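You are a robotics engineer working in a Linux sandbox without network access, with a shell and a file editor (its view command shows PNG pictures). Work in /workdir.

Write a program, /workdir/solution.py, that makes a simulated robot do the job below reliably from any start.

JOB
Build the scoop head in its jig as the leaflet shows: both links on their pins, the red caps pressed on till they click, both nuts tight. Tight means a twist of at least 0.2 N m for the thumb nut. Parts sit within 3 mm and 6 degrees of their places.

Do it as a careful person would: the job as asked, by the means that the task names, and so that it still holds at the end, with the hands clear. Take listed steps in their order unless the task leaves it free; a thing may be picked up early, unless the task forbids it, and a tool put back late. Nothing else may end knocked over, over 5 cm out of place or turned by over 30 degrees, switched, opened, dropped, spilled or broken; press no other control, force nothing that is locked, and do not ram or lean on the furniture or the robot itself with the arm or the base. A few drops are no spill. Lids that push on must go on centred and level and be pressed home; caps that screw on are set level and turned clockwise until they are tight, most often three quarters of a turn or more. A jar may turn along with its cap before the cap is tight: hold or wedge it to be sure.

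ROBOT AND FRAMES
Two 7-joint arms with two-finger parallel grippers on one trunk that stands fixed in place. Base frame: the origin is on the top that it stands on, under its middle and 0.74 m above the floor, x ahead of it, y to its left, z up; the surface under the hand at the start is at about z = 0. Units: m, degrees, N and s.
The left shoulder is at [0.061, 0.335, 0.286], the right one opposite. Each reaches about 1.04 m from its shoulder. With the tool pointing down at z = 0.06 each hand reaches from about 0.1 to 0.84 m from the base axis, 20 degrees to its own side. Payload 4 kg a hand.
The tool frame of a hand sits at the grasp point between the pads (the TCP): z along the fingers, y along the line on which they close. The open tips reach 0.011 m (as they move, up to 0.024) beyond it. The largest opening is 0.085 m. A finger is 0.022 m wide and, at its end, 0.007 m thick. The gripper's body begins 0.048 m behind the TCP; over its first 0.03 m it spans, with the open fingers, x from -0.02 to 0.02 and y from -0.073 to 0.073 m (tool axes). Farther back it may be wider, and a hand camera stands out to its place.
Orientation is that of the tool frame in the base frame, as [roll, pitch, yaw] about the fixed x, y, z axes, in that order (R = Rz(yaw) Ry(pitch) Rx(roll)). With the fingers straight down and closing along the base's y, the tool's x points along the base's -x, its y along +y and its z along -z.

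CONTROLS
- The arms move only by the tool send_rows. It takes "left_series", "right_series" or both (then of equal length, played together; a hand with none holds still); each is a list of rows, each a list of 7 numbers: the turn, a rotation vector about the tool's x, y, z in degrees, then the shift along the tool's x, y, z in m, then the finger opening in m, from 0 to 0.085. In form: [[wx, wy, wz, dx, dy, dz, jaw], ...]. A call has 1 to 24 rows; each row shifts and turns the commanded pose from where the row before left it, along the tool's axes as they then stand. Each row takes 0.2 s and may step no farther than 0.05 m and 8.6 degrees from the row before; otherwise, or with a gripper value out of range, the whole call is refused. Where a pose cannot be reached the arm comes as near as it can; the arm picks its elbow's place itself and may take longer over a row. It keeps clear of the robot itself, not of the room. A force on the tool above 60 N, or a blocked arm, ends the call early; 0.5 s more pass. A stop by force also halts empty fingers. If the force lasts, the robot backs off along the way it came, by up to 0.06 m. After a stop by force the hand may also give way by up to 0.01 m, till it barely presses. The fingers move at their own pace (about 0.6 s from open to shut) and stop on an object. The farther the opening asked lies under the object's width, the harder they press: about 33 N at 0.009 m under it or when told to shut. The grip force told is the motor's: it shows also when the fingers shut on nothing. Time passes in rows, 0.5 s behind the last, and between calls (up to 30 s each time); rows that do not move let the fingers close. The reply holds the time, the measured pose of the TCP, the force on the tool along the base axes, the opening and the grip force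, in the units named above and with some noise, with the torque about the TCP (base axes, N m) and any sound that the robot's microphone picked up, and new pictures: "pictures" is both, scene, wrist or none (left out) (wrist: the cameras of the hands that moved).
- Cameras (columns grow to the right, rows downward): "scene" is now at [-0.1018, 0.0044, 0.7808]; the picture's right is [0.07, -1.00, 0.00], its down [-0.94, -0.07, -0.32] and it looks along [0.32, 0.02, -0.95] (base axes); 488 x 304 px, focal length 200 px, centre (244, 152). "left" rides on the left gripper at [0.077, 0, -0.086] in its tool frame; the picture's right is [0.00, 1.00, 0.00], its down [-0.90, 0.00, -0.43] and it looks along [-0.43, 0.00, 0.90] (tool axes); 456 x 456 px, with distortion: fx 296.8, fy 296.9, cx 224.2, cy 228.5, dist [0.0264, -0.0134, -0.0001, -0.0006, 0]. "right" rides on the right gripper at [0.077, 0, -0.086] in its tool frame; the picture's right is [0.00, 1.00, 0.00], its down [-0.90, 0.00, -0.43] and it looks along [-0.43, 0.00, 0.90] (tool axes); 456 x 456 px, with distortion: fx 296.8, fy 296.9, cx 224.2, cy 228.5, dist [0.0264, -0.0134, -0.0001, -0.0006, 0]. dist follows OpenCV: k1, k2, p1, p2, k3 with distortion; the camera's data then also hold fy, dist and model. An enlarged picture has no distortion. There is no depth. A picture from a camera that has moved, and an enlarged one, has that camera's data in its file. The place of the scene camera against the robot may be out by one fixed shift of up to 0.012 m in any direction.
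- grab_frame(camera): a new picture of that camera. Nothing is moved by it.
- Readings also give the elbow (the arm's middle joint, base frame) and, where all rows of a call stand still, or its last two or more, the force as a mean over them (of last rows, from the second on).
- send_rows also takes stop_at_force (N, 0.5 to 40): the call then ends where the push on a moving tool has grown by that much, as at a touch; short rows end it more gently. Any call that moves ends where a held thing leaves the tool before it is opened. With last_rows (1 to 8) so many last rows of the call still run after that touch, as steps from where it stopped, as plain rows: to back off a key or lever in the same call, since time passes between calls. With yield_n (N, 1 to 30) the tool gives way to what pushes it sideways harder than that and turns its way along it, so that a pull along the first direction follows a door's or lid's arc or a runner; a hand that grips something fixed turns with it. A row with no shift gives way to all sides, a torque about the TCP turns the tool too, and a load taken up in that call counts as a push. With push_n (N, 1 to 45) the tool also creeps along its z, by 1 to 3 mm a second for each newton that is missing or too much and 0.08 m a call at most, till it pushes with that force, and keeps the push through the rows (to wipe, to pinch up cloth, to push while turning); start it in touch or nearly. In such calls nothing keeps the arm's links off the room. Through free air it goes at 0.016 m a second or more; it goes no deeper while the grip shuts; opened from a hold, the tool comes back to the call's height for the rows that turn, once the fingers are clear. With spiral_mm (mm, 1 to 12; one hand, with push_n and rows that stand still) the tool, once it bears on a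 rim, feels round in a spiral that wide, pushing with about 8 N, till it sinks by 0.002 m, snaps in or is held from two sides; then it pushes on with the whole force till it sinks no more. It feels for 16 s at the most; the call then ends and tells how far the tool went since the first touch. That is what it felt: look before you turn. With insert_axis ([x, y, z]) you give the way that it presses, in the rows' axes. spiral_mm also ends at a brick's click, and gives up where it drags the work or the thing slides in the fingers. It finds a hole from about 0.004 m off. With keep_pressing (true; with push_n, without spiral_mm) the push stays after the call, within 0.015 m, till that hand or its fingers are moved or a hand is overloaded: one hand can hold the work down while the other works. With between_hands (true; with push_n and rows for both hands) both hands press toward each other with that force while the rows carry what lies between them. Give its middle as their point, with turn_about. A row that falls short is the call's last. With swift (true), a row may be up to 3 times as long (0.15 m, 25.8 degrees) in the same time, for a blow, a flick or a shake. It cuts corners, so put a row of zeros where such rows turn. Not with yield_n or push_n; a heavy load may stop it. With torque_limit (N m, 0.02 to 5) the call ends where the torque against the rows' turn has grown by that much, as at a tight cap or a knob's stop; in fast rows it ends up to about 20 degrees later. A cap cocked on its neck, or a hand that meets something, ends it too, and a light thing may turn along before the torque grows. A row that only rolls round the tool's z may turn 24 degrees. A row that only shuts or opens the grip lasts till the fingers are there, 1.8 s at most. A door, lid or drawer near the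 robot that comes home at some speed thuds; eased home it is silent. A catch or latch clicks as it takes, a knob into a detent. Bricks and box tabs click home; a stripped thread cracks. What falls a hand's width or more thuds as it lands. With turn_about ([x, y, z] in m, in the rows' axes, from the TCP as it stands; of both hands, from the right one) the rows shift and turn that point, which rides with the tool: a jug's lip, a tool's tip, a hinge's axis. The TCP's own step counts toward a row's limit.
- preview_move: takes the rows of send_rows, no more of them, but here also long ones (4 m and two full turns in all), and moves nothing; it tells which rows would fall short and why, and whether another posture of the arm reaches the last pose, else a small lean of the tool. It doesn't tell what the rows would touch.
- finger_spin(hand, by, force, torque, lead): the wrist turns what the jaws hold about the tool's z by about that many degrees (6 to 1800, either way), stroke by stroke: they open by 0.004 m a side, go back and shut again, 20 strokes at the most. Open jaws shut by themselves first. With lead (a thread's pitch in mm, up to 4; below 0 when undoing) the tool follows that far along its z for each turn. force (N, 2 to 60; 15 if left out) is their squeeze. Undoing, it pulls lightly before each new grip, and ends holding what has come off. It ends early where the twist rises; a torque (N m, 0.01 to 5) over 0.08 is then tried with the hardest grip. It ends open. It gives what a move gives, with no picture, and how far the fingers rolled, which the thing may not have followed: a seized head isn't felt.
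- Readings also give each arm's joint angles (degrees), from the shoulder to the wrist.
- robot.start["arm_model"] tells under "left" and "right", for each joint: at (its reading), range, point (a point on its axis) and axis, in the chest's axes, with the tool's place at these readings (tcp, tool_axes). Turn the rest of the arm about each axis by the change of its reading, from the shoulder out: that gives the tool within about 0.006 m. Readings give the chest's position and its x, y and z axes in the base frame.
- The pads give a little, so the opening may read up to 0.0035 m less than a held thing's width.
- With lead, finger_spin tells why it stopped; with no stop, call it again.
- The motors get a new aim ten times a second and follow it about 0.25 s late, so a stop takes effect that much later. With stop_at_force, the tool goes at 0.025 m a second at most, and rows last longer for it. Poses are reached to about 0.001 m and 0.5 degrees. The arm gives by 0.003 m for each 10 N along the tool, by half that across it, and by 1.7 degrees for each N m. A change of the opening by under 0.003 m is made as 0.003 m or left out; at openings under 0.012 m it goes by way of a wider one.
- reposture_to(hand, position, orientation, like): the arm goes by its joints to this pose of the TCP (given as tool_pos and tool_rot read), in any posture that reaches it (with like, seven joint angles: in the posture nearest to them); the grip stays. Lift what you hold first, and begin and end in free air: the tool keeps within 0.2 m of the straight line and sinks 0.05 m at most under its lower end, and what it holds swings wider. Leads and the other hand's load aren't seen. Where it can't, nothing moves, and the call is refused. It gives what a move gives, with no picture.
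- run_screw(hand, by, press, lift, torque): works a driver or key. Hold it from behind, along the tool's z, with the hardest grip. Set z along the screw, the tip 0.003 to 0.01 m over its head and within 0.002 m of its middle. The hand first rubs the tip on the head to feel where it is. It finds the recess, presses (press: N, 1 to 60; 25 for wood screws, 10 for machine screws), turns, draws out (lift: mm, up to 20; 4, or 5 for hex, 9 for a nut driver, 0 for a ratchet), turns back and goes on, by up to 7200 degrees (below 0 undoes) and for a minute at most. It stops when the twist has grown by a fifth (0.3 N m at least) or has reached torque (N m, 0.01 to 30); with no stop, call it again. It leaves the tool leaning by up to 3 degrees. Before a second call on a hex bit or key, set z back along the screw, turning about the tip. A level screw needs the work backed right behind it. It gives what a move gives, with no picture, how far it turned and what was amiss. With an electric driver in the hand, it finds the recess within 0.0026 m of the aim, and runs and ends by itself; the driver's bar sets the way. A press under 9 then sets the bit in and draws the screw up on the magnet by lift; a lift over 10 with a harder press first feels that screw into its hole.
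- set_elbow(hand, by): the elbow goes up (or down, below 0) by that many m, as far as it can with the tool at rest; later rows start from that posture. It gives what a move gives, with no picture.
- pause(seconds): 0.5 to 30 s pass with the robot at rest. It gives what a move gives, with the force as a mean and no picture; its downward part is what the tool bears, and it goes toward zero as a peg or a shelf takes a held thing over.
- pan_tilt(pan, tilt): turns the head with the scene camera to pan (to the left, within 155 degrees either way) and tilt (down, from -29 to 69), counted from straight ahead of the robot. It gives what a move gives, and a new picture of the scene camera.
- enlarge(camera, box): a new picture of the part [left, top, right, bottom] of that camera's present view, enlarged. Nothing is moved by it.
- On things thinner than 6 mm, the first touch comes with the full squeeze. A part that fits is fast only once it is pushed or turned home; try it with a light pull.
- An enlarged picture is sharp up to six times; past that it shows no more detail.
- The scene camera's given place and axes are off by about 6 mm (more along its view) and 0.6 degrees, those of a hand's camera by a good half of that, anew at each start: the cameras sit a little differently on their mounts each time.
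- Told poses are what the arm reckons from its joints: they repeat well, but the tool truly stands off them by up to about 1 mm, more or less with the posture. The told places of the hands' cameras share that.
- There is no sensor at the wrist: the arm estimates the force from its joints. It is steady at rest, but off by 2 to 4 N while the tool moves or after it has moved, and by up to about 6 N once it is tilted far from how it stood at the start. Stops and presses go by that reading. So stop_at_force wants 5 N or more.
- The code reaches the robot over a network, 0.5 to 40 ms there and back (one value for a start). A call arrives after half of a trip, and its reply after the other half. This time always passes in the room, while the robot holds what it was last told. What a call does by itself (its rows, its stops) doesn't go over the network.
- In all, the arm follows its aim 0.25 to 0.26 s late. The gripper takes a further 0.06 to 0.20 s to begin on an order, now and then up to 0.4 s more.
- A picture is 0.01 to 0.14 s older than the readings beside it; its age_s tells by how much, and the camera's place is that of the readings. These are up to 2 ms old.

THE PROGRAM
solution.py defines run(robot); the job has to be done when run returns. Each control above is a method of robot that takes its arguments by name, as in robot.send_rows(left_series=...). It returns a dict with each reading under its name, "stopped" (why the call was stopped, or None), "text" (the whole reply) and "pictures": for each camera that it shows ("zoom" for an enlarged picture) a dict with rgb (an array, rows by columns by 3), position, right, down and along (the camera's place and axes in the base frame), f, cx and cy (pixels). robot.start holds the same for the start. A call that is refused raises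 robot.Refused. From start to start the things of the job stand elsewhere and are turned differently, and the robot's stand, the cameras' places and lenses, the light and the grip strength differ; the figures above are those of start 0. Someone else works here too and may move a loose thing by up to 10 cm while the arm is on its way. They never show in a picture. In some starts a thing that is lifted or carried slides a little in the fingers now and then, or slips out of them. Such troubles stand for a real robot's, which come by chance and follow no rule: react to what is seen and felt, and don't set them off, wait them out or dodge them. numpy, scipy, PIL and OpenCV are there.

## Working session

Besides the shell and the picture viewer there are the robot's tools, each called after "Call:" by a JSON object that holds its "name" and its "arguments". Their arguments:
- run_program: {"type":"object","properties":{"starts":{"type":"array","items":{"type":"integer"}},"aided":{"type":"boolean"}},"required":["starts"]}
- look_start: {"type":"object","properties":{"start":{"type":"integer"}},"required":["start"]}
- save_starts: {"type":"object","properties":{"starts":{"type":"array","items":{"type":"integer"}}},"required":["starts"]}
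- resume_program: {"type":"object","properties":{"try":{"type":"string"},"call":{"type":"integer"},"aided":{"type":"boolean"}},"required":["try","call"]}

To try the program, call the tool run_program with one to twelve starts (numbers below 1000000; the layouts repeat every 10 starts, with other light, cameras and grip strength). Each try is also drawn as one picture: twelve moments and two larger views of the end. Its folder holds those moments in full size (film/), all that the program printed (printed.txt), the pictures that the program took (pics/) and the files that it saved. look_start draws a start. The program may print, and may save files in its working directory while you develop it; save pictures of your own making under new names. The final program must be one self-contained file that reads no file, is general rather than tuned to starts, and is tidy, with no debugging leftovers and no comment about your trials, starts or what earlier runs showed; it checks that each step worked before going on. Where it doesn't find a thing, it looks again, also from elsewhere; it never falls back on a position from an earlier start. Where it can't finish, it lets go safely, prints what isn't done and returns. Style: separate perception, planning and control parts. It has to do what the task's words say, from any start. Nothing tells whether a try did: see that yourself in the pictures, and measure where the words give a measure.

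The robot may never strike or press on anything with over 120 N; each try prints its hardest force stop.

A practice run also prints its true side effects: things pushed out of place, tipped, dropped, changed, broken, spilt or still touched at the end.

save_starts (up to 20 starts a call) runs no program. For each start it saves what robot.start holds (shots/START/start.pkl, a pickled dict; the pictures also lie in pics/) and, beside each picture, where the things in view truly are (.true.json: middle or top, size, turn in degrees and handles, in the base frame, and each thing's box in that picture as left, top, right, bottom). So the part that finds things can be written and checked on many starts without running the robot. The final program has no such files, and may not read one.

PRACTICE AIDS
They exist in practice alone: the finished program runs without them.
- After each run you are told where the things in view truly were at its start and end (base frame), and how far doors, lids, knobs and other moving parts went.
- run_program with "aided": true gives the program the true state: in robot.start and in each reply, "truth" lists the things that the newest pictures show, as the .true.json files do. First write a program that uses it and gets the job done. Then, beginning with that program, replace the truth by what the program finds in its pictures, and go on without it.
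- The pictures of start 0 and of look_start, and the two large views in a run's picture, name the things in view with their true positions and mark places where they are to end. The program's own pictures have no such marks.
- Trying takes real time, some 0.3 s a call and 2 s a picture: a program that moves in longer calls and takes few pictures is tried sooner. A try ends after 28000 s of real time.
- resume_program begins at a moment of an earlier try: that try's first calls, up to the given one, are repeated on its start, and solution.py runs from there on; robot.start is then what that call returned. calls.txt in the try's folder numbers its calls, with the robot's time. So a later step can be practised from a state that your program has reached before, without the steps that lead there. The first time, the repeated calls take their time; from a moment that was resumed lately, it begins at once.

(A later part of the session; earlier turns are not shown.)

```bash
cd /workdir; cat src/10_geometry.py src/20_models.py
```

```text
"""Builds the scoop head in its jig.

Lengths are in millimetres and angles in degrees; a pose is a 4 x 4 matrix.
The file has five parts: geometry, the models of things, perception, planning
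and control. The job itself, in the leaflet's order, comes last.
"""
import copy
import itertools
import math
import re
from contextlib import suppress
from dataclasses import dataclass, replace
from functools import cached_property, lru_cache

import cv2
import numpy as np
from scipy.linalg import block_diag
from scipy.optimize import least_squares
from scipy.spatial import ConvexHull, cKDTree
from scipy.spatial.transform import Rotation


# =============================================================================
# Geometry
# =============================================================================

def shift(x=0.0, y=0.0, z=0.0):
    pose = np.eye(4)
    pose[:3, 3] = x, y, z
    return pose


def turn(axis, degrees):
    """A turn about the x (0), y (1) or z (2) axis."""
    c, s = math.cos(math.radians(degrees)), math.sin(math.radians(degrees))
    i, j = (axis + 1) % 3, (axis + 2) % 3
    pose = np.eye(4)
    pose[i, i], pose[i, j], pose[j, i], pose[j, j] = c, -s, s, c
    return pose


def flat(x=0.0, y=0.0, z=0.0, yaw=0.0):
    return shift(x, y, z) @ turn(2, yaw)


def inv(pose):
    back = np.eye(4)
    back[:3, :3] = pose[:3, :3].T
    back[:3, 3] = -pose[:3, :3].T @ pose[:3, 3]
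    return back


def carry(pose, points):
    return np.asarray(points, float) @ pose[:3, :3].T + pose[:3, 3]


def from_step(step):
    """The pose of a six-vector: a shift, then a rotation vector in degrees."""
    pose = shift(*step[:3])
    pose[:3, :3] = cv2.Rodrigues(np.radians(np.asarray(step[3:], float)))[0]
    return pose


def to_step(pose):
    return np.r_[pose[:3, 3], Rotation.from_matrix(pose[:3, :3]).as_rotvec(degrees=True)]


def yaw_of(pose):
    return math.degrees(math.atan2(pose[1, 0], pose[0, 0]))


def lean_of(pose):
    """How far the pose's z axis is from pointing up."""
    return math.degrees(math.acos(np.clip(pose[2, 2], -1, 1)))


def apart(a, b):
    """The level distance between two poses."""
    return float(np.hypot(*(a[:2, 3] - b[:2, 3])))


def angle_between(a, b):
    return math.degrees(math.acos(np.clip(((a[:3, :3] * b[:3, :3]).sum() - 1) / 2, -1, 1)))


def much_alike(a, b):
    return math.dist(a[:3, 3], b[:3, 3]) < 9 and angle_between(a, b) < 12


def raised(pose, by):
    return shift(z=by) @ pose


def wrap(degrees):
    return (degrees + 180.0) % 360.0 - 180.0


def rectangle(x0, x1, y0, y1):
    return np.array([(x0, y0), (x1, y0), (x1, y1), (x0, y1)], float)


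def circle(x, y, radius, count=16):
    angles = np.arange(count) * 2 * np.pi / count
    return np.c_[x + radius * np.cos(angles), y + radius * np.sin(angles)]


def at_height(outline, z):
    return np.c_[outline, np.full(len(outline), float(z))]


class Solids:
    """A union of prisms, each a list of planes with outward normals: its walls, then its two ends."""

    def __init__(self, pieces=()):
        self.pieces = list(pieces)

    @staticmethod
    def prism(outline, bottom, top):
        outline = np.asarray(outline, float)
        sides = np.roll(outline, -1, 0) - outline
        normals = np.c_[sides[:, 1], -sides[:, 0]] / np.hypot(*sides.T)[:, None]
        normals *= np.sign(normals[0] @ (outline[0] - outline.mean(0)))
        walls = np.c_[at_height(normals, 0), -(normals * outline).sum(1)]
        return Solids([np.r_[walls, [(0, 0, 1, -top), (0, 0, -1, bottom)]]])

    def __add__(self, other):
        return Solids(self.pieces + other.pieces)

    def moved(self, pose):
        back = inv(pose)
        return Solids(piece @ back for piece in self.pieces)

    def grown(self, by):
        return Solids(piece - (0, 0, 0, by) for piece in self.pieces)

    @cached_property
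    def _stack(self):
        starts = np.cumsum([0] + [len(piece) for piece in self.pieces[:-1]])
        return np.concatenate(self.pieces).astype(np.float32), starts

    def _heights(self, points):
        planes = self._stack[0]
        return planes[:, :3] @ np.asarray(points, np.float32).T + planes[:, 3:]

    def gaps(self, points):
        """About the distance from each piece (rows) to each point; below 0 inside."""
        starts = self._stack[1]
        ends = starts + [len(piece) - 2 for piece in self.pieces]
        both = np.maximum.reduceat(self._heights(points), np.c_[starts, ends].ravel())
        walls, lids = both[::2], both[1::2]
        return np.where((walls > 0) & (lids > 0), np.hypot(walls, lids), np.maximum(walls, lids))

    def distance(self, points):
        return self.gaps(points).min(0) if self.pieces else np.full(len(points), np.inf)

    def hide(self, eye, points):
        """Which points a piece hides from the eye."""
        if not self.pieces or not len(points):
            return np.zeros(len(points), bool)
        start = self._heights(points)
        slope = self._heights([eye]) - start
        cross = -start / np.where(slope == 0, 1e-9, slope)
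        enter = np.maximum.reduceat(np.where(slope < 0, cross, 0), self._stack[1])
        leave = np.minimum.reduceat(np.where(slope >= 0, cross, 1), self._stack[1])
        return (np.maximum(enter, 0) < np.minimum(leave, 1)).any(0)


def beads(start, end, radius, count=None):
    """Balls (x, y, z, radius) strung along a line."""
    count = count or int(math.dist(start, end) / radius) + 2
    return np.c_[np.linspace(start, end, count), np.full(count, float(radius))]


def carry_balls(pose, balls):
    return np.c_[carry(pose, balls[:, :3]), balls[:, 3]]


def ball_gap(these, those):
    """The least distance between two sets of balls."""
    a, b = these[:, :3], those[:, :3]
    squares = (a * a).sum(1)[:, None] + (b * b).sum(1) - 2 * a @ b.T
    return float((np.sqrt(np.maximum(squares, 0)) - these[:, 3:] - those[:, 3]).min())


def balls_hide(balls, eye, points):
    """Which points a ball hides from the eye."""
    if not len(balls) or not len(points):
        return np.zeros(len(points), bool)
    rays, centres = points - eye, balls[:, :3] - eye
    lengths = np.linalg.norm(rays, axis=1)[:, None]
    along = rays @ centres.T / lengths
    nearest = np.clip(along, 0, lengths)
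    squares = (centres ** 2).sum(1) - 2 * along * nearest + nearest ** 2
    return (squares < balls[:, 3] ** 2).any(1)
# =============================================================================
# Models of the things and of the robot
# =============================================================================

(BLUE, WOOD, NEUTRAL, PALE, WHITE, DARK, RED, ORANGE, YELLOW, GREEN, NOT_BLUE,
 BLOCKED) = (1 << bit for bit in range(12))


ACROSS, ALL_ROUND = (0, 180), tuple(range(0, 360, 30))


@dataclass(frozen=True)
class Grip:
    """Where a part can be held."""
    spots: list             # x and y on the part, the best first
    top: float              # height of the part there
    depth: float            # how far the fingertips reach down from that
    width: float
    yaws: tuple = ACROSS    # at 0 the fingers close along the part's y axis


class Shape:
    """A rigid thing: its solid pieces, the edges it shows and its colours.

    Its frame lies on its underside with z up. `symmetry` is the least turn
    about z that leaves it the same, or 0 for a round thing. It is put into
    the jig by `grip`; the spare grips only serve to move it on the table.
    """

    def __init__(self, name, paint, grain, anchor, symmetry=360, grip=None, spare_grips=()):
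        self.name, self.paint, self.grain, self.roughness = name, paint, grain, 0.12
        self.anchor, self.symmetry = np.array(anchor, float), symmetry
        self.grip, self.grips = grip, [grip, *spare_grips]
        self.reversible = False     # whether either face may be up
        self.even = False           # whether all edges count alike
        self.patch_paints = [paint]     # the colours that it shows however it lies, by a strict and a wide measure
        self.solids = Solids()
        self.corners, self.painted_corners, self.marks = np.empty((3, 0, 3))
        self.mark_paints = np.empty(0, int)
        self.edges = np.empty((0, 7))    # point, direction, weight
        self.walls, self.domes = [], []

    def block(self, outline, bottom, top, painted=True):
        corners = np.r_[at_height(outline, bottom), at_height(outline, top)]
        self.solids += Solids.prism(outline, bottom, top)
        self.corners = np.r_[self.corners, corners]
        if painted:
            self.painted_corners = np.r_[self.painted_corners, corners]

    def mark(self, points, paint=None):
        """Points at which a picture should show a colour."""
        self.marks = np.r_[self.marks, points]
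        self.mark_paints = np.r_[self.mark_paints, np.full(len(points), paint or self.paint)]

    def patch(self, x0, x1, y0, y1, z, columns, rows, paint=None):
        grid = itertools.product(np.linspace(x0, x1, columns), np.linspace(y0, y1, rows), [z])
        self.mark(np.array(list(grid)), paint)

    def line(self, start, end, weight=1.0):
        self.edges = np.r_[self.edges, edge_samples(start, end, self.grain / 2, weight)]

    def rim(self, outline, z, weight=1.0, closed=True):
        points = at_height(outline, z)
        for start, end in list(zip(points, np.roll(points, -1, 0)))[:None if closed else -1]:
            self.line(start, end, weight)

    def arc(self, x, y, radius, z, weight=1.0, first=0, last=360):
        count = max(10, int(radius * math.radians(last - first) / self.grain * 2))
        angles = np.radians(first + (np.arange(count) + 0.5) / count * (last - first))
        c, s, one = np.cos(angles), np.sin(angles), np.ones(count)
        samples = np.c_[x + radius * c, y + radius * s, z * one, -s, c, 0 * one, weight * one]
        self.edges = np.r_[self.edges, samples]

    def wall(self, outline, bottom, top, weight=1.0):
        """An upright wall round a convex outline; where it turns away from the eye, it shows an edge."""
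        self.walls.append((outline, Solids.prism(outline, bottom, top).pieces[0][:-2], bottom, top, weight))

    def rod(self, x, y, radius, bottom, top, weight=1.0, bevel=0.0):
        self.block(circle(x, y, radius), bottom, top, painted=not bevel)
        self.wall(circle(x, y, radius, 64), bottom, top - bevel, weight)

    def pin(self, x, y, bottom, top):
        self.rod(x, y, 2.97, bottom, top, 0.7, bevel=2)
        self.arc(x, y, 2, top)

    def dome(self, radius, bottom, top, weight=1.0):
        """The top slice of a ball about the z axis, whose outline depends on the eye."""
        ball = (radius ** 2 + (top - bottom) ** 2) / (2 * (top - bottom))
        self.block(circle(0, 0, 0.62 * radius), bottom, (bottom + top) / 2)
        self.block(circle(0, 0, 0.5, 3), bottom, top)
        self.domes.append((np.array([0, 0, top - ball]), ball, bottom, weight))

    def edges_from(self, eye):
        found = [self.edges]
        for middle, radius, bottom, weight in self.domes:
            across, ring = np.linalg.svd((eye - middle)[None])[2][1:], circle(0, 0, 1, 60)
            points = middle + radius * ring @ across
            samples = np.c_[points, ring[:, ::-1] * (-1, 1) @ across, np.full(len(ring), weight)]
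            found.append(samples[points[:, 2] > bottom + 0.3])
        for outline, planes, bottom, top, weight in self.walls:
            facing = planes @ (*eye, 1) > 0
            found += [edge_samples((*foot, bottom), (*foot, top), self.grain / 2, weight)
                      for foot in outline[facing != np.roll(facing, 1)]]
        edges = np.concatenate(found)
        edges[:, 6] = np.where(self.even, 1.0, edges[:, 6])
        return edges[edges[:, 6] > 0]

    @cached_property
    def fallen(self):
        """The shape as it is sought when any side may be up: all edges count alike and may be a little off."""
        shape = copy.copy(self)
        shape.even, shape.roughness = True, 0.3
        return shape

    @cached_property
    def rests(self):
        """The rotations in which it lies still on a table."""
        faces, downs = ConvexHull(self.corners).equations, []
        for face in faces[np.argsort(-faces @ (*self.centre, 1))]:
            foot = self.centre - face[:3] * (face @ (*self.centre, 1))
            down = face[:3] if self.symmetry else np.array([math.hypot(*face[:2]), 0, face[2]])
            if (faces @ (*foot, 1)).max() < 1 and all(down @ other < 0.99 for other in downs):
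                downs.append(down)
        return [(turn(1, 180 - math.degrees(math.acos(np.clip(z, -1, 1))))
                 @ turn(2, -math.degrees(math.atan2(y, x))))[:3, :3] for x, y, z in downs]

    @cached_property
    def half_turns(self):
        """Half turns about its middle, round its x, y and z axis; its outline hardly tells them apart."""
        middle = (self.painted_corners.min(0) + self.painted_corners.max(0)) / 2
        return [shift(*middle) @ turn(axis, 180) @ shift(*-middle) for axis in range(3)]

    @cached_property
    def centre(self):
        return (self.corners.min(0) + self.corners.max(0)) / 2

    @cached_property
    def radius(self):
        return float(np.linalg.norm(self.corners - self.centre, axis=1).max())

    @cached_property
    def sizes(self):
        """Its thickness, width and length."""
        return np.sort(np.ptp(self.painted_corners, axis=0))

    @cached_property
    def height(self):
        return float(self.corners[:, 2].max())

    @cached_property
    def balls(self):
        """Small balls that stand in for the thing while it is carried."""
        points = np.r_[self.marks, self.corners[::2]]
        return np.c_[points, np.zeros(len(points))]


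def edge_samples(start, end, spacing, weight):
    start, end = np.asarray(start, float), np.asarray(end, float)
    length = np.linalg.norm(end - start)
    count = max(2, round(length / spacing))
    points = start + np.outer((np.arange(count) + 1) / (count + 1), end - start)
    return np.c_[points, np.tile(np.r_[(end - start) / length, weight], (count, 1))]


PIVOT_Y, PIVOT_TOP = 14.0, 78.0
STUD_XS, STUD_TOP = (-75.0, -125.0), 97.0
PLATE_TOP, BLOCK_TOP, LINK_LEVEL, CAP_LEVEL, COVER_LEVEL, NUT_LEVEL = 21.3, 52.0, 61.0, 69.0, 71.0, 79.0
JAW_PIN, JAW_PIN_TOP = (21.0, 22.0), 57.5
SLIDER_PIN_Y, SLIDER_PIN_TOP, SLIDER_X = 12.0, 17.6, -45.0
LINK_SPAN, NUT_PITCH = 70.25, 1.0


def make_jig():
    """The origin lies between the pivots; x runs from the studs to the pad."""
    shape = Shape("jig", WOOD, 10, (-30, 0, 15.6))
    board = rectangle(-164.5, 104.4, -65.6, 65.6)
    shape.block(board, 0, 15.6)
    shape.rim(board, 15.6, 0.7)
    shape.rim(rectangle(-125.3, -45, -58.3, -42), 15.7, 3)
    boxes = [(13.8, 95, -45.9, 45.9, 15.6, PLATE_TOP), (-152, 12.9, -26, 26, 15.6, PLATE_TOP),
             (-143.5, -32.6, -19.9, 19.9, PLATE_TOP, BLOCK_TOP),
             (-31, -13.3, 26, 46, 15.6, 24), (-31, -13.3, -46, -26, 15.6, 24)]
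    for *sides, bottom, top in boxes:
        shape.block(rectangle(*sides), bottom, top)
        shape.rim(rectangle(*sides), top)
    for side in (1, -1):
        shape.pin(0, side * PIVOT_Y, PLATE_TOP, PIVOT_TOP)
        shape.rod(42, side * 52.5, 5, 15.6, 37.8, 0.5, bevel=2)
        shape.patch(-145, 85, side * 62, side * 62, 15.6, 12, 1)
    for x in STUD_XS:
        shape.pin(x, 0, BLOCK_TOP, STUD_TOP)
    shape.patch(-160, 101, -45, 45, 15.6, 2, 6)
    shape.patch(22, 88, -38, 38, PLATE_TOP, 5, 5, NEUTRAL)
    shape.patch(-135, 0, -12, 12, BLOCK_TOP, 6, 2, NEUTRAL)
    return shape


def make_jaw(side):
    """The jaw for the pivot on that side; the origin is the middle of its hub."""
    top, pin = 39.6, (JAW_PIN[0], side * JAW_PIN[1])
    shape = Shape("left jaw" if side > 0 else "right jaw", DARK | NEUTRAL, 6, (57.2, side * 1.4, top),
                  grip=Grip([(-3, 0), (-5, 0)], top, 11.0, 18.0),
                  spare_grips=[Grip([pin], JAW_PIN_TOP, 15.5, 6.0, ALL_ROUND),
                               Grip([(44, side * 9.1)], top, 11.0, 45.0)])
    shape.patch_paints = [DARK, DARK | NEUTRAL | YELLOW]
    mirror = np.array([1, side])
    body = mirror * np.array([(91.5, -13.4), (88.7, 3.7), (78.8, 18.6), (62, 28.6), (42.2, 31.6),
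                              (24.1, 30.6), (12, 25.5), (12, -13.4)])
    shape.block(body, 0, top)
    shape.rim(body, top)
    shape.rim(body, 0, 0.3)
    shape.wall(body, 0, top, 0.7)
    shape.rim(mirror * rectangle(39.9, 74.5, -9.37, 12.15), top + 0.05, 3)
    shape.block(rectangle(6, 12, -6, 6), 0, top)
    shape.rod(0, 0, 9, 0, top)
    for z, weight in ((top, 1), (0, 0)):
        shape.arc(0, 0, 9, z, 1.5 * weight, 50, 310)
        shape.arc(0, 0, 3.2, z, 0.7 * weight)
    shape.pin(*pin, top, JAW_PIN_TOP)
    shape.patch(42.5, 72, side * -7, side * 9.5, top, 6, 4, YELLOW)
    inside = body * 0.9 + 0.1 * body.mean(0)
    inside = np.r_[inside, (inside + np.roll(inside, 1, 0)) / 2, circle(0, 0, 6.5, 8)]
    shape.mark(at_height(inside, top))
    shape.mark(at_height(inside[::2], 4), shape.paint | YELLOW)
    return shape


def make_bush():
    shape = Shape("bush", YELLOW, 2, (0, 0, 11), 0, Grip([(0, 0)], 19.0, 14.0, 12.0))
    shape.reversible = True
    shape.rod(0, 0, 6, 0, 19)
    shape.arc(0, 0, 6, 19)
    shape.arc(0, 0, 3.2, 19)
    shape.arc(0, 0, 3.2, 0)
    shape.arc(0, 0, 6, 0, 0.3)
    shape.mark(at_height(circle(0, 0, 4.7, 12), 19))
    for z in (3, 10):
        shape.mark(at_height(circle(0, 0, 4.5, 8), z), YELLOW | DARK)
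    return shape


def make_slider():
    """The origin lies between the two pins."""
    top = 9.0
    shape = Shape("slider", PALE, 4, (-48, 0, top), grip=Grip([(-50, 0), (-35, 0), (-70, 0)], top, 7.0, 26.2),
                  spare_grips=[Grip([(-98, 0)], top, 7.0, 26.2), Grip([(0, 0)], top, 7.0, 38.2),
                               Grip([(0, SLIDER_PIN_Y), (0, -SLIDER_PIN_Y)], SLIDER_PIN_TOP, 7.5, 6.0, ALL_ROUND)])
    shape.patch_paints = [WHITE, PALE, NEUTRAL]
    outline = [(9, -19.1), (9, 19.1), (-9, 19.1), (-9, 13.1), (-111, 13.1), (-111, -13.1),
               (-9, -13.1), (-9, -19.1)]
    shape.rim(outline, top)
    shape.rim(outline, 0, 0.3)
    shape.block(rectangle(-9, 9, -19.1, 19.1), 0, top)
    shape.wall(rectangle(-9, 9, -19.1, 19.1), 0, top, 0.5)
    shape.wall(rectangle(-111, 0, -13.1, 13.1), 0, top, 0.5)
    for x0, x1 in ((-12.75, -9), (-62.8, -36.8), (-111, -86.9)):
        shape.block(rectangle(x0, x1, -6.3, 6.3), 0, top)
    for x0, x1 in ((-36.8, -12.75), (-86.9, -62.8)):
        shape.rim(rectangle(x0, x1, -6.3, 6.3), top)
        shape.rim(rectangle(x0, x1, -6.3, 6.3), 0, 0)
        shape.patch(x0 + 7, x1 - 7, 0, 0, top / 2, 3, 1, BLUE | DARK | WOOD | GREEN)
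    for side in (1, -1):
        shape.block(rectangle(-111, -9, side * 6.3, side * 13.1), 0, top)
        shape.pin(0, side * SLIDER_PIN_Y, top, SLIDER_PIN_TOP)
    shape.patch(-108, -12, -10, 10, top, 12, 2)
    shape.patch(-6, 6, -17, 17, top, 3, 2)
    shape.patch(-6, 6, -16, 16, top, 2, 2)
    shape.patch(-105, 5, 0, 0, top, 3, 1)
    return shape


def make_link():
    top, half = 8.0, LINK_SPAN / 2
    shape = Shape("link", ORANGE, 3, (0, 0, top), 180, Grip([(-11, 0)], top, 6.4, 11.4),
                  [Grip([(half, 0)], top, 6.4, 13.6, ALL_ROUND), Grip([(half, 0), (-half, 0)], top, 6.4, 13.6)])
    shape.reversible = True
    shape.block(rectangle(4 - half, half - 4, -5.7, 5.7), 0, top)
    for side in (1, -1):
        shape.line((5 - half, side * 5.7, top), (half - 5, side * 5.7, top))
        shape.line((5 - half, side * 5.7, 0), (half - 5, side * 5.7, 0), 0.3)
        shape.rod(side * half, 0, 6.8, 0, top)
        shape.arc(side * half, 0, 6.8, top, 1.5, -20 - 90 * side, 200 - 90 * side)
        shape.arc(side * half, 0, 6.8, 0, 0.3, -20 - 90 * side, 200 - 90 * side)
        shape.arc(side * half, 0, 3.3, top, 1.5)
        shape.mark(at_height(circle(side * half, 0, 5, 6), top))
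    shape.patch(7 - half, half - 7, -3.8, 3.8, top, 10, 2)
    return shape


def make_cap():
    shape = Shape("cap", RED, 2, (0, 0, 8), 0, Grip([(0, 0)], 14.5, 11.5, 14.0))
    shape.rod(0, 0, 7, 0, 12)
    shape.dome(7, 12, 15.2, 2)
    shape.arc(0, 0, 7, 12)
    shape.arc(0, 0, 7, 0, 0.5)
    shape.arc(0, 0, 3.1, 0, 1.5)
    for z in (2, 7, 12):
        shape.mark(at_height(circle(0, 0, 5, 8), z))
    return shape


def make_cover():
    """The origin lies between the two holes for the pivots."""
    top = 8.0
    shape = Shape("cover", GREEN, 6, (-66, 0, top), grip=Grip([(-66, 0), (-85, 0), (-100, 0)], top, 6.4, 45.8),
                  spare_grips=[Grip([(-40, 0), (-120, 0), (-12, 0)], top, 6.4, 45.8)])
    shape.reversible = True
    outline = rectangle(-140, 7.9, -22.9, 22.9)
    shape.block(outline, 0, top)
    shape.rim(outline, top)
    shape.rim(outline, 0, 0.3)
    shape.wall(outline, 0, top)
    for x, y in [(0, PIVOT_Y), (0, -PIVOT_Y)] + [(x, 0) for x in STUD_XS]:
        shape.arc(x, y, 3.6, top, 2)
    shape.patch(-137, 5, -20, 20, top, 12, 2)
    shape.patch(-137, 5, -7, 7, top, 5, 2)
    return shape


def make_nut():
    shape = Shape("nut", DARK, 3, (0, 0, 13), 0, Grip([(0, 0)], 18.0, 12.0, 26.5))
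    shape.roughness, shape.patch_paints = 0.25, [DARK, DARK | NEUTRAL]
    shape.rod(0, 0, 9.4, 0, 6, 0.5)
    shape.rod(0, 0, 13, 6, 17, 0.7)
    shape.block(circle(0, 0, 11.7), 17, 18)
    for radius, z, weight in ((11.7, 18, 1), (3.25, 18, 2), (12.8, 17, 0), (13, 6, 0.7), (9.4, 0, 0.3), (3.25, 0, 2)):
        shape.arc(0, 0, radius, z, weight)
    shape.mark(at_height(circle(0, 0, 7, 8), 17))
    for z in (9, 17):
        shape.mark(at_height(circle(0, 0, 11, 12), z))
    return shape


def make_board():
    """The small wooden board that a link lies on."""
    shape = Shape("board", WOOD, 10, (0, 0, 8), 180)
    outline = rectangle(-65, 65, -85, 85)
    shape.block(outline, 0, 8)
    shape.rim(outline, 8)
    shape.patch(-60, 60, -80, 80, 8, 7, 9, WOOD | ORANGE)
    return shape


def make_leaflet():
    """A sheet that leans back along its y axis, with its stand under it."""
    shape = Shape("leaflet", NOT_BLUE, 20, (0, 0, 132))
    profile = [(-96.5, 0), (100, 0), (58, 267), (48, 267)]
    shape.solids = Solids.prism(profile, -210, 210).moved(turn(2, 90) @ turn(0, 90))
    shape.corners = np.array([(x, y, z) for x in (-210, 210) for y, z in profile], float)
    sheet = np.array([(-210, -96.5, 2), (210, -96.5, 2), (210, 48, 265), (-210, 48, 265)])
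    for start, end in zip(sheet, np.roll(sheet, -1, 0)):
        shape.line(start, end)
    for up in (0.03, 0.12, 0.25, 0.4, 0.6):
        y, z = 144.5 * up - 96.5, 265 * up
        shape.patch(-200, 200, y, y, z, 9, 1)
        shape.patch(-222, 222, y, y, z, 2, 1, BLUE)
    shape.patch(-200, 200, -108, -108, 0, 12, 1, BLUE)
    return shape


JIG, BOARD, LEAFLET = make_jig(), make_board(), make_leaflet()
JAWS = {1: make_jaw(1), -1: make_jaw(-1)}
BUSH, SLIDER, LINK, CAP, COVER, NUT = make_bush(), make_slider(), make_link(), make_cap(), make_cover(), make_nut()
PARTS_LIST = {JAWS[1]: 1, JAWS[-1]: 1, BUSH: 2, SLIDER: 1, LINK: 2, CAP: 2, COVER: 1, NUT: 2}


@dataclass(eq=False)
class Thing:
    shape: Shape
    pose: np.ndarray
    sure: bool = False      # whether it is known which way up it lies

    @property
    def solids(self):
        return self.shape.solids.moved(self.pose)

    @property
    def centre(self):
        return carry(self.pose, self.shape.centre)

    @property
    def toppled(self):
        return lean_of(self.pose) > 8


def tipped(shape, rotation):
    """The pose of a part that lies on the table, turned like that."""
    return raised(rotation, -carry(rotation, shape.corners)[:, 2].min())


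def solids_of(things):
    return sum((thing.solids for thing in things), Solids())


# The camera mast and its foot, in the base frame.
MAST = np.r_[beads((-5, 0, 106), (-165, 0, 740), 21), beads((0, 0, 10), (0, 0, 60), 49),
             beads((-90, 14, 106), (57, 14, 106), 18), beads((-90, -14, 106), (57, -14, 106), 18),
             [(-79, 0, 104, 38)]]
HEAD = np.array([(-140.0, 0, 780, 80)])

UPPER_ARM, FOREARM, WRIST_TO_TCP = 420.8, 314.3, 309.4
PAD_HALF_WIDTH, WIDEST_OPENING = 11.0, 85.0


def tip_reach(opening):
    """How far the fingertips stand beyond the TCP; they swing on short links."""
    return math.sqrt(57.5 ** 2 - (opening / 2 - 5.5) ** 2) - 33.1


@lru_cache
def finger_balls(opening):
    half, tip = opening / 2, tip_reach(opening)
    pad = [(x, half + 3.6, tip - z, 3.6) for x in (-7.4, -2.5, 2.5, 7.4) for z in (3.6, 8.5, 13.5)]
    pad += [(x, half + 10, tip - z, 3.6) for x in (-4, 0, 4) for z in (8, 13.5)]
    pad += [(x, half + 6.8, tip - z, 6.8) for x in (-4.5, 4.5) for z in (19, 25, 31)]
    pad += [(x, half + y, tip, 0) for x in (-PAD_HALF_WIDTH, 0, PAD_HALF_WIDTH) for y in (0, 7)]
    knuckle = 55 + opening / 12, -63 - opening / 3.5
    links = [beads((x, *a), (x, *b), 9) for x in (-7, 7) for a, b in
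             (((half + 9, tip - 38), (half + 24, tip - 51)), ((half + 24, tip - 51), knuckle))]
    links += [beads((x, half + 7, tip - 45), (x, 13, -77), 9) for x in (-11, 11)]
    finger = np.concatenate([pad] + links)
    return np.r_[finger, finger * (1, -1, 1, 1)]


# The palm, the camera with its bracket and the wrist, in the tool frame.
PALM = np.r_[beads((0, -22, -70), (0, 22, -70), 22), beads((0, 0, -100), (0, 0, -WRIST_TO_TCP), 45),
             beads((50, 0, -135), (85, 0, -108), 26)]
```

```bash
cd /workdir; sed -n 1,400p src/30_perception.py
```

```text
# =============================================================================
# Perception
# =============================================================================

TABLE_TINT = np.array([0.71, 0.87, 1.0], np.float32)


def table_colour(rgb):
    """The colour of the blue table top, which serves as the camera's white balance."""
    pixels = rgb[::4, ::4].reshape(-1, 3).astype(np.float32) + 1
    pixels = pixels[pixels[:, 2] > 0.6 * np.median(pixels[:, 2])]
    blueness = np.log(pixels[:, 2] / pixels[:, 0])
    return np.median(pixels[abs(blueness - np.percentile(blueness, 93)) < 0.1], axis=0)


def colour_flags(rgb, table):
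    """For each pixel, the colours that it may be, as bits."""
    image = cv2.GaussianBlur(rgb.astype(np.float32), (0, 0), 0.7) * (TABLE_TINT / table)
    r, g, b = cv2.split(image + np.float32(0.01))
    most, least = np.maximum(np.maximum(r, g), b), np.minimum(np.minimum(r, g), b)
    bluish = (b > 1.19 * r) & (b < 1.85 * r) & (b > 1.03 * g) & (g > 1.05 * r)

    def spread(values):
        small = cv2.resize(values.astype(np.float32), (32, 32), interpolation=cv2.INTER_AREA)
        return cv2.resize(cv2.GaussianBlur(small, (0, 0), 2), rgb.shape[1::-1])

    sample = bluish & (b > 0.4)
    level = most * (spread(sample) + 0.02) / (spread(sample * b) + 0.02)
    warmth, hue = (r - b) / r, (g - b) / np.maximum(r - b, 1e-3)
    neutral = most - least < 0.17 * most + 0.01
    blue, green = bluish & (level > 0.42), (g > 1.2 * np.maximum(r, b)) & (level > 0.15)
    lit = level > 0.13
    tests = {
        BLUE: blue, NOT_BLUE: ~blue, GREEN: green,
        NEUTRAL: neutral, PALE: neutral & (level > 0.75), WHITE: neutral & (level > 1.1),
        DARK: (level < 0.42) & (most - least < 0.13) | neutral & (level < 0.66),
        RED: lit & (g < 0.6 * r) & (warmth > 0.4) & (hue < 0.17),
        ORANGE: lit & (warmth > 0.5) & (hue >= 0.17) & (hue < 0.47),
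        YELLOW: lit & (hue < 1.2) & (warmth > 0.36) & (hue > np.maximum(0.5, 0.86 - 0.45 * warmth)),
        WOOD: (level > 0.3) & (warmth > 0.22) & (warmth < 0.68) & (hue > 0.4) & (hue < 0.72),
    }
    flags = np.zeros(rgb.shape[:2], np.uint16)
    for flag, test in tests.items():
        flags |= test * np.uint16(flag)
    return flags


def without_lines(mask, width):
    """The mask, less all that is thinner than this many pixels."""
    brush = cv2.getStructuringElement(cv2.MORPH_ELLIPSE, (int(width) | 1,) * 2)
    return cv2.morphologyEx(mask.astype(np.uint8), cv2.MORPH_OPEN, brush)


class View:
    """A picture without distortion, the camera's pose and the robot's parts in front of it."""

    def __init__(self, rgb, pose, focal, centre, table, robot_balls):
        self.rgb, self.pose, self.focal, self.centre = rgb, pose, focal, np.asarray(centre, float)
        self.table, self.size = table, np.array(rgb.shape[1::-1])
        self.robot_balls = robot_balls[carry(inv(pose), robot_balls[:, :3])[:, 2] > 0]
        self.robot_balls = self.robot_balls[np.linalg.norm(self.robot_balls[:, :3] - self.eye, axis=1)
                                            > self.robot_balls[:, 3] + 1]

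    @property
    def eye(self):
        return self.pose[:3, 3]

    def project(self, points):
        seen = (points - self.eye) @ self.pose[:3, :3]
        return self.centre + self.focal * seen[..., :2] / np.maximum(seen[..., 2:], 1.0)

    def ground(self, pixels, z=0.0):
        """Where the rays through these pixels meet the level z."""
        rays = at_height((np.atleast_2d(pixels) - self.centre) / self.focal, 1) @ self.pose[:3, :3].T
        return self.eye + rays * (z - self.eye[2]) / np.minimum(rays[:, 2:], -1e-3)

    def scale(self, point):
        """Pixels for each millimetre at that point."""
        return self.focal / max(1.0, (point - self.eye) @ self.pose[:3, 2])

    def contains(self, pixels, border=0):
        return ((pixels >= border) & (pixels <= self.size - 1 - border)).all(-1)

    @cached_property
    def flags(self):
        return self.colours.copy()

    @cached_property
    def colours(self):
        flags = colour_flags(self.rgb, self.table)
        ring = circle(0, 0, 1, 10)
        for *middle, radius in self.robot_balls:
            ray = middle - self.eye
            distance = np.linalg.norm(ray)
            if ray @ self.pose[:3, 2] > max(1.2 * radius, 0.3 * distance):
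                across = np.linalg.svd(ray[None])[2][1:]
                self._block(flags, middle + ring @ across * radius / math.sqrt(1 - (radius / distance) ** 2))
        return flags

    def _block(self, flags, points):
        pixels = np.clip(self.project(points), -2e4, 2e4)
        cv2.fillConvexPoly(flags, cv2.convexHull(np.round(pixels).astype(np.int32)), BLOCKED)

    def blank_out(self, thing, margin):
        """Leaves a known thing out of the search for others."""
        outward = np.sign(thing.shape.corners - thing.shape.centre)
        points = carry(thing.pose, thing.shape.corners + margin * outward)
        points = points[(points - self.eye) @ self.pose[:3, 2] > 5]
        if len(points) > 2:
            self._block(self.flags, points)

    def flags_at(self, points, flags=None):
        pixels = self.project(points)
        u, v = np.moveaxis(np.clip(np.round(pixels), 0, self.size - 1).astype(int), -1, 0)
        return np.where(self.contains(pixels), (self.flags if flags is None else flags)[v, u], BLOCKED)

    def blobs(self, paint, z, thinnest=0.0):
        """The middle, at height z, and the area of each patch of a colour."""
        mask = without_lines(self.flags & paint > 0, thinnest * self.scale(self.ground(self.size / 2)[0]))
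        _, _, stats, middles = cv2.connectedComponentsWithStats(mask)
        big = np.flatnonzero(stats[1:, cv2.CC_STAT_AREA] >= 10) + 1
        return [(point, area / self.scale(point) ** 2) for point, area
                in zip(self.ground(middles[big], z), stats[big, cv2.CC_STAT_AREA])]


# ---- finding things by their colours ----------------------------------------

def colour_scores(view, shape, poses):
    """How well the shape's colours agree with the picture at each pose, from 0 to 1."""
    points = shape.marks @ poses[:, :3, :3].transpose(0, 2, 1) + poses[:, None, :3, 3]
    flags = view.flags_at(points)
    return np.where(flags == BLOCKED, 0.5, flags & shape.mark_paints > 0).mean(1)


def search_colours(view, shape, anchor, span, rest=np.eye(4)):
    """The pose, resting like `rest` with the anchor near that point, whose colours agree best."""
    offset = carry(rest, shape.anchor)[:2]
    upright = lean_of(rest) < 1
    period = shape.symmetry if upright else 360
    step, turn_step = shape.grain, min(20.0, math.degrees(1.5 * shape.grain / shape.radius))

    def best_of(middle, reach, step, yaws):
        ticks = np.arange(-round(reach / step), round(reach / step) + 1) * step
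        places = middle + np.array(list(itertools.product(ticks, ticks)))
        found = []
        for yaw in yaws:
            poses = np.tile(turn(2, yaw) @ shift(*-offset) @ rest, (len(places), 1, 1))
            poses[:, :2, 3] += places
            scores = colour_scores(view, shape, poses)
            place = places[scores >= scores.max() - 1e-9].mean(0)
            found.append((scores.max(), yaw, place))
        return max(found, key=lambda item: item[0])

    _, yaw, place = best_of(anchor[:2], span, step, np.arange(0, period or 1, turn_step))
    guesses = [yaw, yaw + 180] if period == 360 else [yaw]
    nudges = np.array([0, -1, 1, -2, 2, -3, 3] if period else [0]) * turn_step / 3
    _, yaw, place = max((best_of(place, step * 4 / 3, step / 3, guess + nudges) for guess in guesses),
                        key=lambda item: item[0])
    return flat(*place, 0, yaw) @ shift(*-offset) @ rest


def colour_match(view, thing):
    """The share of a thing that is in view, and how surely that share shows it."""
    shape = thing.shape
    flags = view.flags_at(carry(thing.pose, shape.marks))
    seen = flags != BLOCKED
    if not seen.any():
        return 0.0, 0.0
    inside = (flags & shape.mark_paints > 0)[seen].mean()
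    hull = cv2.convexHull(carry(thing.pose, shape.corners)[:, :2].astype(np.float32))[:, 0]
    outward = hull - hull.mean(0)
    outward *= (3 + shape.grain) / np.hypot(*outward.T)[:, None]
    around = at_height(hull + outward, thing.centre[2])
    around = np.r_[around, (around + np.roll(around, 1, 0)) / 2]
    flags = view.flags_at(around[~thing.solids.grown(2).hide(view.eye, around)])
    spill = (flags & CLUES[shape][0] > 0).mean() if len(flags) else 0.0
    return float(seen.mean()), float(inside - max(0.0, spill - 0.25))


# ---- measuring things by their edges ----------------------------------------

@dataclass
class Fit:
    pose: np.ndarray
    information: np.ndarray     # what the pictures alone tell of a step in the thing's frame
    support: float              # the share of the expected edges that were found
    shown: float = 0.0          # the share of the edges that nothing hides


def firmness(*spreads):
    """The information matrix of a pose known to within these shifts and turns."""
    return np.diag(1.0 / np.square(spreads))


def seek_edges(view, pixels, normals, reach):
    """For each pixel the offset along its normal of the likeliest edge, and its contrast."""
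    step = max(0.5, reach / 10)
    ticks = np.arange(-round(reach / step) - 2, round(reach / step) + 3) * step
    low = np.clip(pixels.min(0) - 2 * reach - 6, 0, view.size - 2).astype(int)
    high = np.clip(pixels.max(0) + 2 * reach + 6, 0, view.size).astype(int)
    image = np.sqrt(view.rgb[low[1]:high[1], low[0]:high[0]].astype(np.float32) + 8) * 16
    image = cv2.GaussianBlur(image, (0, 0), max(0.7, 0.9 * step))
    tangents = normals[:, ::-1] * (-1, 1)
    profiles = 0
    for aside in (-3 * step, 0, 3 * step):
        spots = ((pixels - low + aside * tangents)[:, None] + ticks[:, None] * normals[:, None]).astype(np.float32)
        profiles += cv2.remap(image, spots, None, cv2.INTER_CUBIC, borderMode=cv2.BORDER_REPLICATE) / 3
    slopes = np.linalg.norm(profiles[:, 2:] - profiles[:, :-2], axis=2)
    before, here, after = slopes[:, :-2], slopes[:, 1:-1], slopes[:, 2:]
    merit = ((here >= before) & (here > after)) * here * np.exp(-0.5 * (ticks[2:-2] / (0.6 * reach)) ** 2)
    best = np.arange(len(pixels)), merit.argmax(1)
    bend = np.minimum(before[best] - 2 * here[best] + after[best], -1e-6)
    offsets = ticks[2:-2][best[1]] + step * np.clip(0.5 * (before[best] - after[best]) / bend, -1, 1)
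    return offsets, here[best] * (merit[best] > 0)


def match_edges(view, shape, pose, reach, others):
    """Pairs the shape's visible edge samples with edges of the picture; None if too few are visible."""
    eye = carry(inv(pose), view.eye)
    edges = shape.edges_from(eye)
    edges = edges[~shape.solids.grown(-0.15).hide(eye, edges[:, :3])]
    points = carry(pose, edges[:, :3])
    pixels = view.project(points)
    scale = view.scale(carry(pose, shape.centre))
    along = (view.project(points + 0.1 * edges[:, 3:6] @ pose[:3, :3].T) - pixels) / 0.1
    length = np.hypot(*along.T)
    keep = view.contains(pixels, 4) & (length > 0.2 * scale)
    keep[keep] = ~(others.hide(view.eye, points[keep]) | balls_hide(view.robot_balls, view.eye, points[keep]))
    if keep.sum() < 6:
        return None
    normals = along[keep][:, ::-1] * (-1, 1) / length[keep, None]
    window = max(1.5, reach * scale)
    offsets, contrast = seek_edges(view, pixels[keep], normals, window)
    weights = edges[keep, 6] * np.minimum(length[keep] / scale, 1)
    trust = np.clip((contrast - 2) / 8, 0, 1)
    return dict(view=view, points=edges[keep, :3], normals=normals, weights=weights, trust=trust, scale=scale,
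                targets=pixels[keep] + offsets[:, None] * normals, window=window,
                shown=keep.sum() / (length > 0.2 * scale).sum())


def edge_errors(match, pose):
    """The pixel errors of matched edges, and how they change with a step in the thing's frame."""
    view, normals = match["view"], match["normals"]
    relative = inv(view.pose) @ pose
    seen = carry(relative, match["points"])
    flat_seen = seen[:, :2] / seen[:, 2:]
    errors = ((view.centre + view.focal * flat_seen - match["targets"]) * normals).sum(1)
    pull = (np.c_[normals, -(normals * flat_seen).sum(1)] * view.focal / seen[:, 2:]) @ relative[:3, :3]
    return errors, np.c_[pull, np.radians(np.cross(match["points"], pull))]


def fit_edges(views, shape, guess, prior, reach, others=Solids()):
    """Refines a pose on the edges in some pictures. The guess may be off by `reach`."""
    pose, information, support = guess, np.zeros((6, 6)), 0.0
    others = others.grown(0.3)
    for window in (reach, reach / 2, max(reach / 4, 0.6), 0.6):
        matches = [match for view in views if (match := match_edges(view, shape, pose, window, others))]
        if not matches:
            return Fit(guess, np.zeros((6, 6)), 0.0)
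        for _ in range(4):
            information, gradient, found, expected = np.zeros((6, 6)), np.zeros(6), 0.0, 0.0
            for match in matches:
                errors, slopes = edge_errors(match, pose)
                noise = math.hypot(0.4, shape.roughness * match["scale"])
                agreement = match["trust"] / (1 + (errors / max(noise, match["window"] / 4)) ** 2)
                weights = match["weights"] * agreement / noise ** 2 * min(1.0, 30 / match["weights"].sum())
                information += slopes.T @ (slopes * weights[:, None])
                gradient += slopes.T @ (errors * weights)
                found += match["weights"] @ ((abs(errors) < 2 * noise) & (match["trust"] > 0.15))
                expected += match["weights"].sum()
            pose = pose @ from_step(-np.linalg.solve(information + prior,
                                                     gradient + prior @ to_step(inv(guess) @ pose)))
            support = found / expected
    return Fit(pose, information, support, sum(match["shown"] for match in matches) / len(views))


# ---- finding how a thing lies from its outline ------------------------------

def lookalikes(shape, things):
    """The things that have the shape's colour."""
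    return [thing for thing in things if thing.shape.patch_paints[0] == shape.patch_paints[0]]


def outline_planes(view, shape, paint, middle, known):
    """The planes through the eye that touch the patch of a colour round a point, facing outward."""
    count, ray = 48, middle - view.eye
    spacing = (1.2 * shape.radius + 20) / count
    ticks = np.arange(-count, count + 1) * spacing
    across = np.linalg.svd(ray[None])[2][1:]
    rays = ray + np.stack(np.meshgrid(ticks, ticks, indexing="ij"), -1) @ across
    flags = view.flags_at(view.eye + rays, view.colours)
    shown, unknown = flags & paint > 0, flags == BLOCKED
    unknown[shown] = solids_of(lookalikes(shape, known)).grown(1).hide(view.eye, view.eye + 1.6 * rays[shown])
    mask = cv2.morphologyEx((shown & ~unknown).astype(np.uint8), cv2.MORPH_CLOSE, np.ones((3, 3)))
    size = round(0.26 * shape.sizes[0] / spacing)
    mask = without_lines(mask, size)
    labels = cv2.connectedComponents(mask)[1]
    nearness = np.exp(-(ticks[:, None] ** 2 + ticks ** 2) / shape.radius ** 2)
    sizes = np.bincount(labels.ravel(), (nearness * mask).ravel())
    cells = np.argwhere((sizes > 0.2 * sizes.max())[labels])
    if len(cells) < 20:
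        return np.empty((0, 4))
    ways = circle(0, 0, 1, 20)
    ends = tuple(cells[(cells @ ways.T).argmax(0)].T)
    cut = cv2.dilate(np.pad(unknown[1:-1, 1:-1], 1, constant_values=True).astype(np.uint8), np.ones((size + 4,) * 2))
    outward = ways @ across
    normals = outward - ray * ((outward * rays[ends]).sum(1) / (ray @ ray))[:, None]
    normals /= np.linalg.norm(normals, axis=1)[:, None]
    return np.c_[normals, -normals @ view.eye][cut[ends] == 0]


def fit_between(planes, shape, rotations, middle):
    """For each rotation, the pose that fits best between the planes and the table, and by how much it misses."""
    def reach(normals, corners):
        return ((normals @ rotations).astype(np.float32) @ (corners - shape.centre).T.astype(np.float32)).max(2)

    down = np.array([(0, 0, -1.0)] * 3)
    normals = np.r_[planes[:, :3], down]
    gaps = -np.c_[planes @ (*middle, 1) + reach(planes[:, :3], shape.painted_corners),
                  reach(down, shape.corners) - middle[2]]
    weights, slack = np.ones_like(gaps), 0.03 * shape.radius + 0.5
    for _ in range(4):
        stiffness = np.einsum("nj,ja,jb->nab", weights, normals, normals, optimize=True) + 0.02 * np.eye(3)
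        steps = np.linalg.solve(stiffness, ((weights * gaps) @ normals)[..., None])[..., 0]
        errors = (gaps - steps @ normals.T) / slack
        weights = 1 / (1 + errors ** 2)
        weights[errors[:, -1] < 0, -3:] = 5
    poses = np.tile(np.eye(4), (len(rotations), 1, 1))
    poses[:, :3, :3], poses[:, :3, 3] = rotations, middle + steps - rotations @ shape.centre
    return poses, np.log1p(errors[:, :-2] ** 2).mean(1)


def outline_guesses(views, shape, paint, middle, known):
    """Unlike poses in which the shape has about the outline that the views show round a point."""
    def best_of(rotations, count, nudges):
        misses = fit_between(planes, shape, rotations, middle)[1]
        for _ in range(count):
            best = rotations[misses.argmin()]
            misses[(rotations * best).sum(1)[:, 0 if shape.symmetry else 2:].min(1) > 0.92] = np.inf
            for size in (5, 2):
                nearby = Rotation.from_rotvec(size * nudges, degrees=True).as_matrix() @ best
                poses, errors = fit_between(planes, shape, nearby, middle)
                best = nearby[errors.argmin()]
            yield poses[errors.argmin()]

    planes = np.concatenate([outline_planes(view, shape, paint, middle, known) for view in views])
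    if len(planes) < 6:
        return
    angles = itertools.product(range(0, 360, 15), range(0, 91 if shape.reversible else 181, 15),
                               range(0, shape.symmetry or 1, 15))
    nudges = np.array(list(itertools.product((0, -1, 1), repeat=3)))
    yield from best_of(Rotation.from_euler("ZYZ", list(angles), degrees=True).as_matrix(), 16, nudges)
    for rest in shape.rests:
        yield from best_of(np.array([turn(2, yaw)[:3, :3] @ rest for yaw in range(0, 360, 10)]), 2, nudges[:3])


def colours_show(view, thing, others):
    """Whether a thing's colours, however it lies, show where it is not hidden."""
    points = carry(thing.pose, thing.shape.marks)
    flags = view.flags_at(points, view.colours)
    flags = flags[(flags != BLOCKED) & ~others.hide(view.eye, points)]
    return len(flags) > 0.3 * len(points) and (flags & np.bitwise_or.reduce(thing.shape.patch_paints) > 0).mean() > 0.55


def is_gone(view, thing):
    """Whether a picture shows the bare table where a thing was, and round about."""
    points = carry(thing.pose, thing.shape.marks)[:, None] + at_height(np.r_[circle(0, 0, 7, 6), [(0, 0)]], 0)
    return (view.flags_at(points, view.colours) & BLUE > 0).mean() > 0.93


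def fit_fallen(views, shape, middle, known, guesses=()):
    """Fits a part that may lie in any way at about that point.

    The support is less for a pose that is sunk into things or hidden by them.
    """
    def discounted(fit):
        corners = carry(fit.pose, shape.corners)
        sunk = -min(corners[:, 2].min(), others.distance(corners).min())
        return replace(fit, support=fit.support * min(1.0, fit.shown / 0.55) - 0.04 * max(0.0, sunk - 1))

    def best(count, poses, reach):
        poses = [pose @ shape.half_turns[0] if shape.reversible and lean_of(pose) > 90 else pose for pose in poses]
        fits = [discounted(fit_edges(views, shape.fallen, pose, prior, reach, others)) for pose in poses]
        return sorted(fits, key=lambda fit: -fit.support)[:count]

    def view_by_view(pose):
        """Judges a pose by each view alone, since the views may disagree by a little."""
        fits = [fit_edges([view], shape.fallen, pose, firmness(*[0.5] * 6), 1.2, others) for view in views]
        support = np.average([fit.support for fit in fits], weights=[fit.shown + 0.01 for fit in fits])
        return discounted(Fit(pose, fits[0].information, support, np.mean([fit.shown for fit in fits])))

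    others = solids_of(known).grown(-1)
    prior, wide = firmness(3, 3, 3, 8, 8, 8 if shape.symmetry else 0.1), 2 + shape.radius / 15
    fits = best(6, [pose for paint in shape.patch_paints
                    for pose in outline_guesses(views, shape, paint, middle, known)], wide) + best(2, guesses, wide)
    fits += best(3, [fit.pose @ half for fit in fits[:2] + fits[6:] for half in shape.half_turns], wide)
    return max((view_by_view(fit.pose) for fit in best(5, [fit.pose for fit in fits], 1.5)),
               key=lambda fit: fit.support, default=Fit(shift(*middle), np.zeros((6, 6)), 0.0))
```

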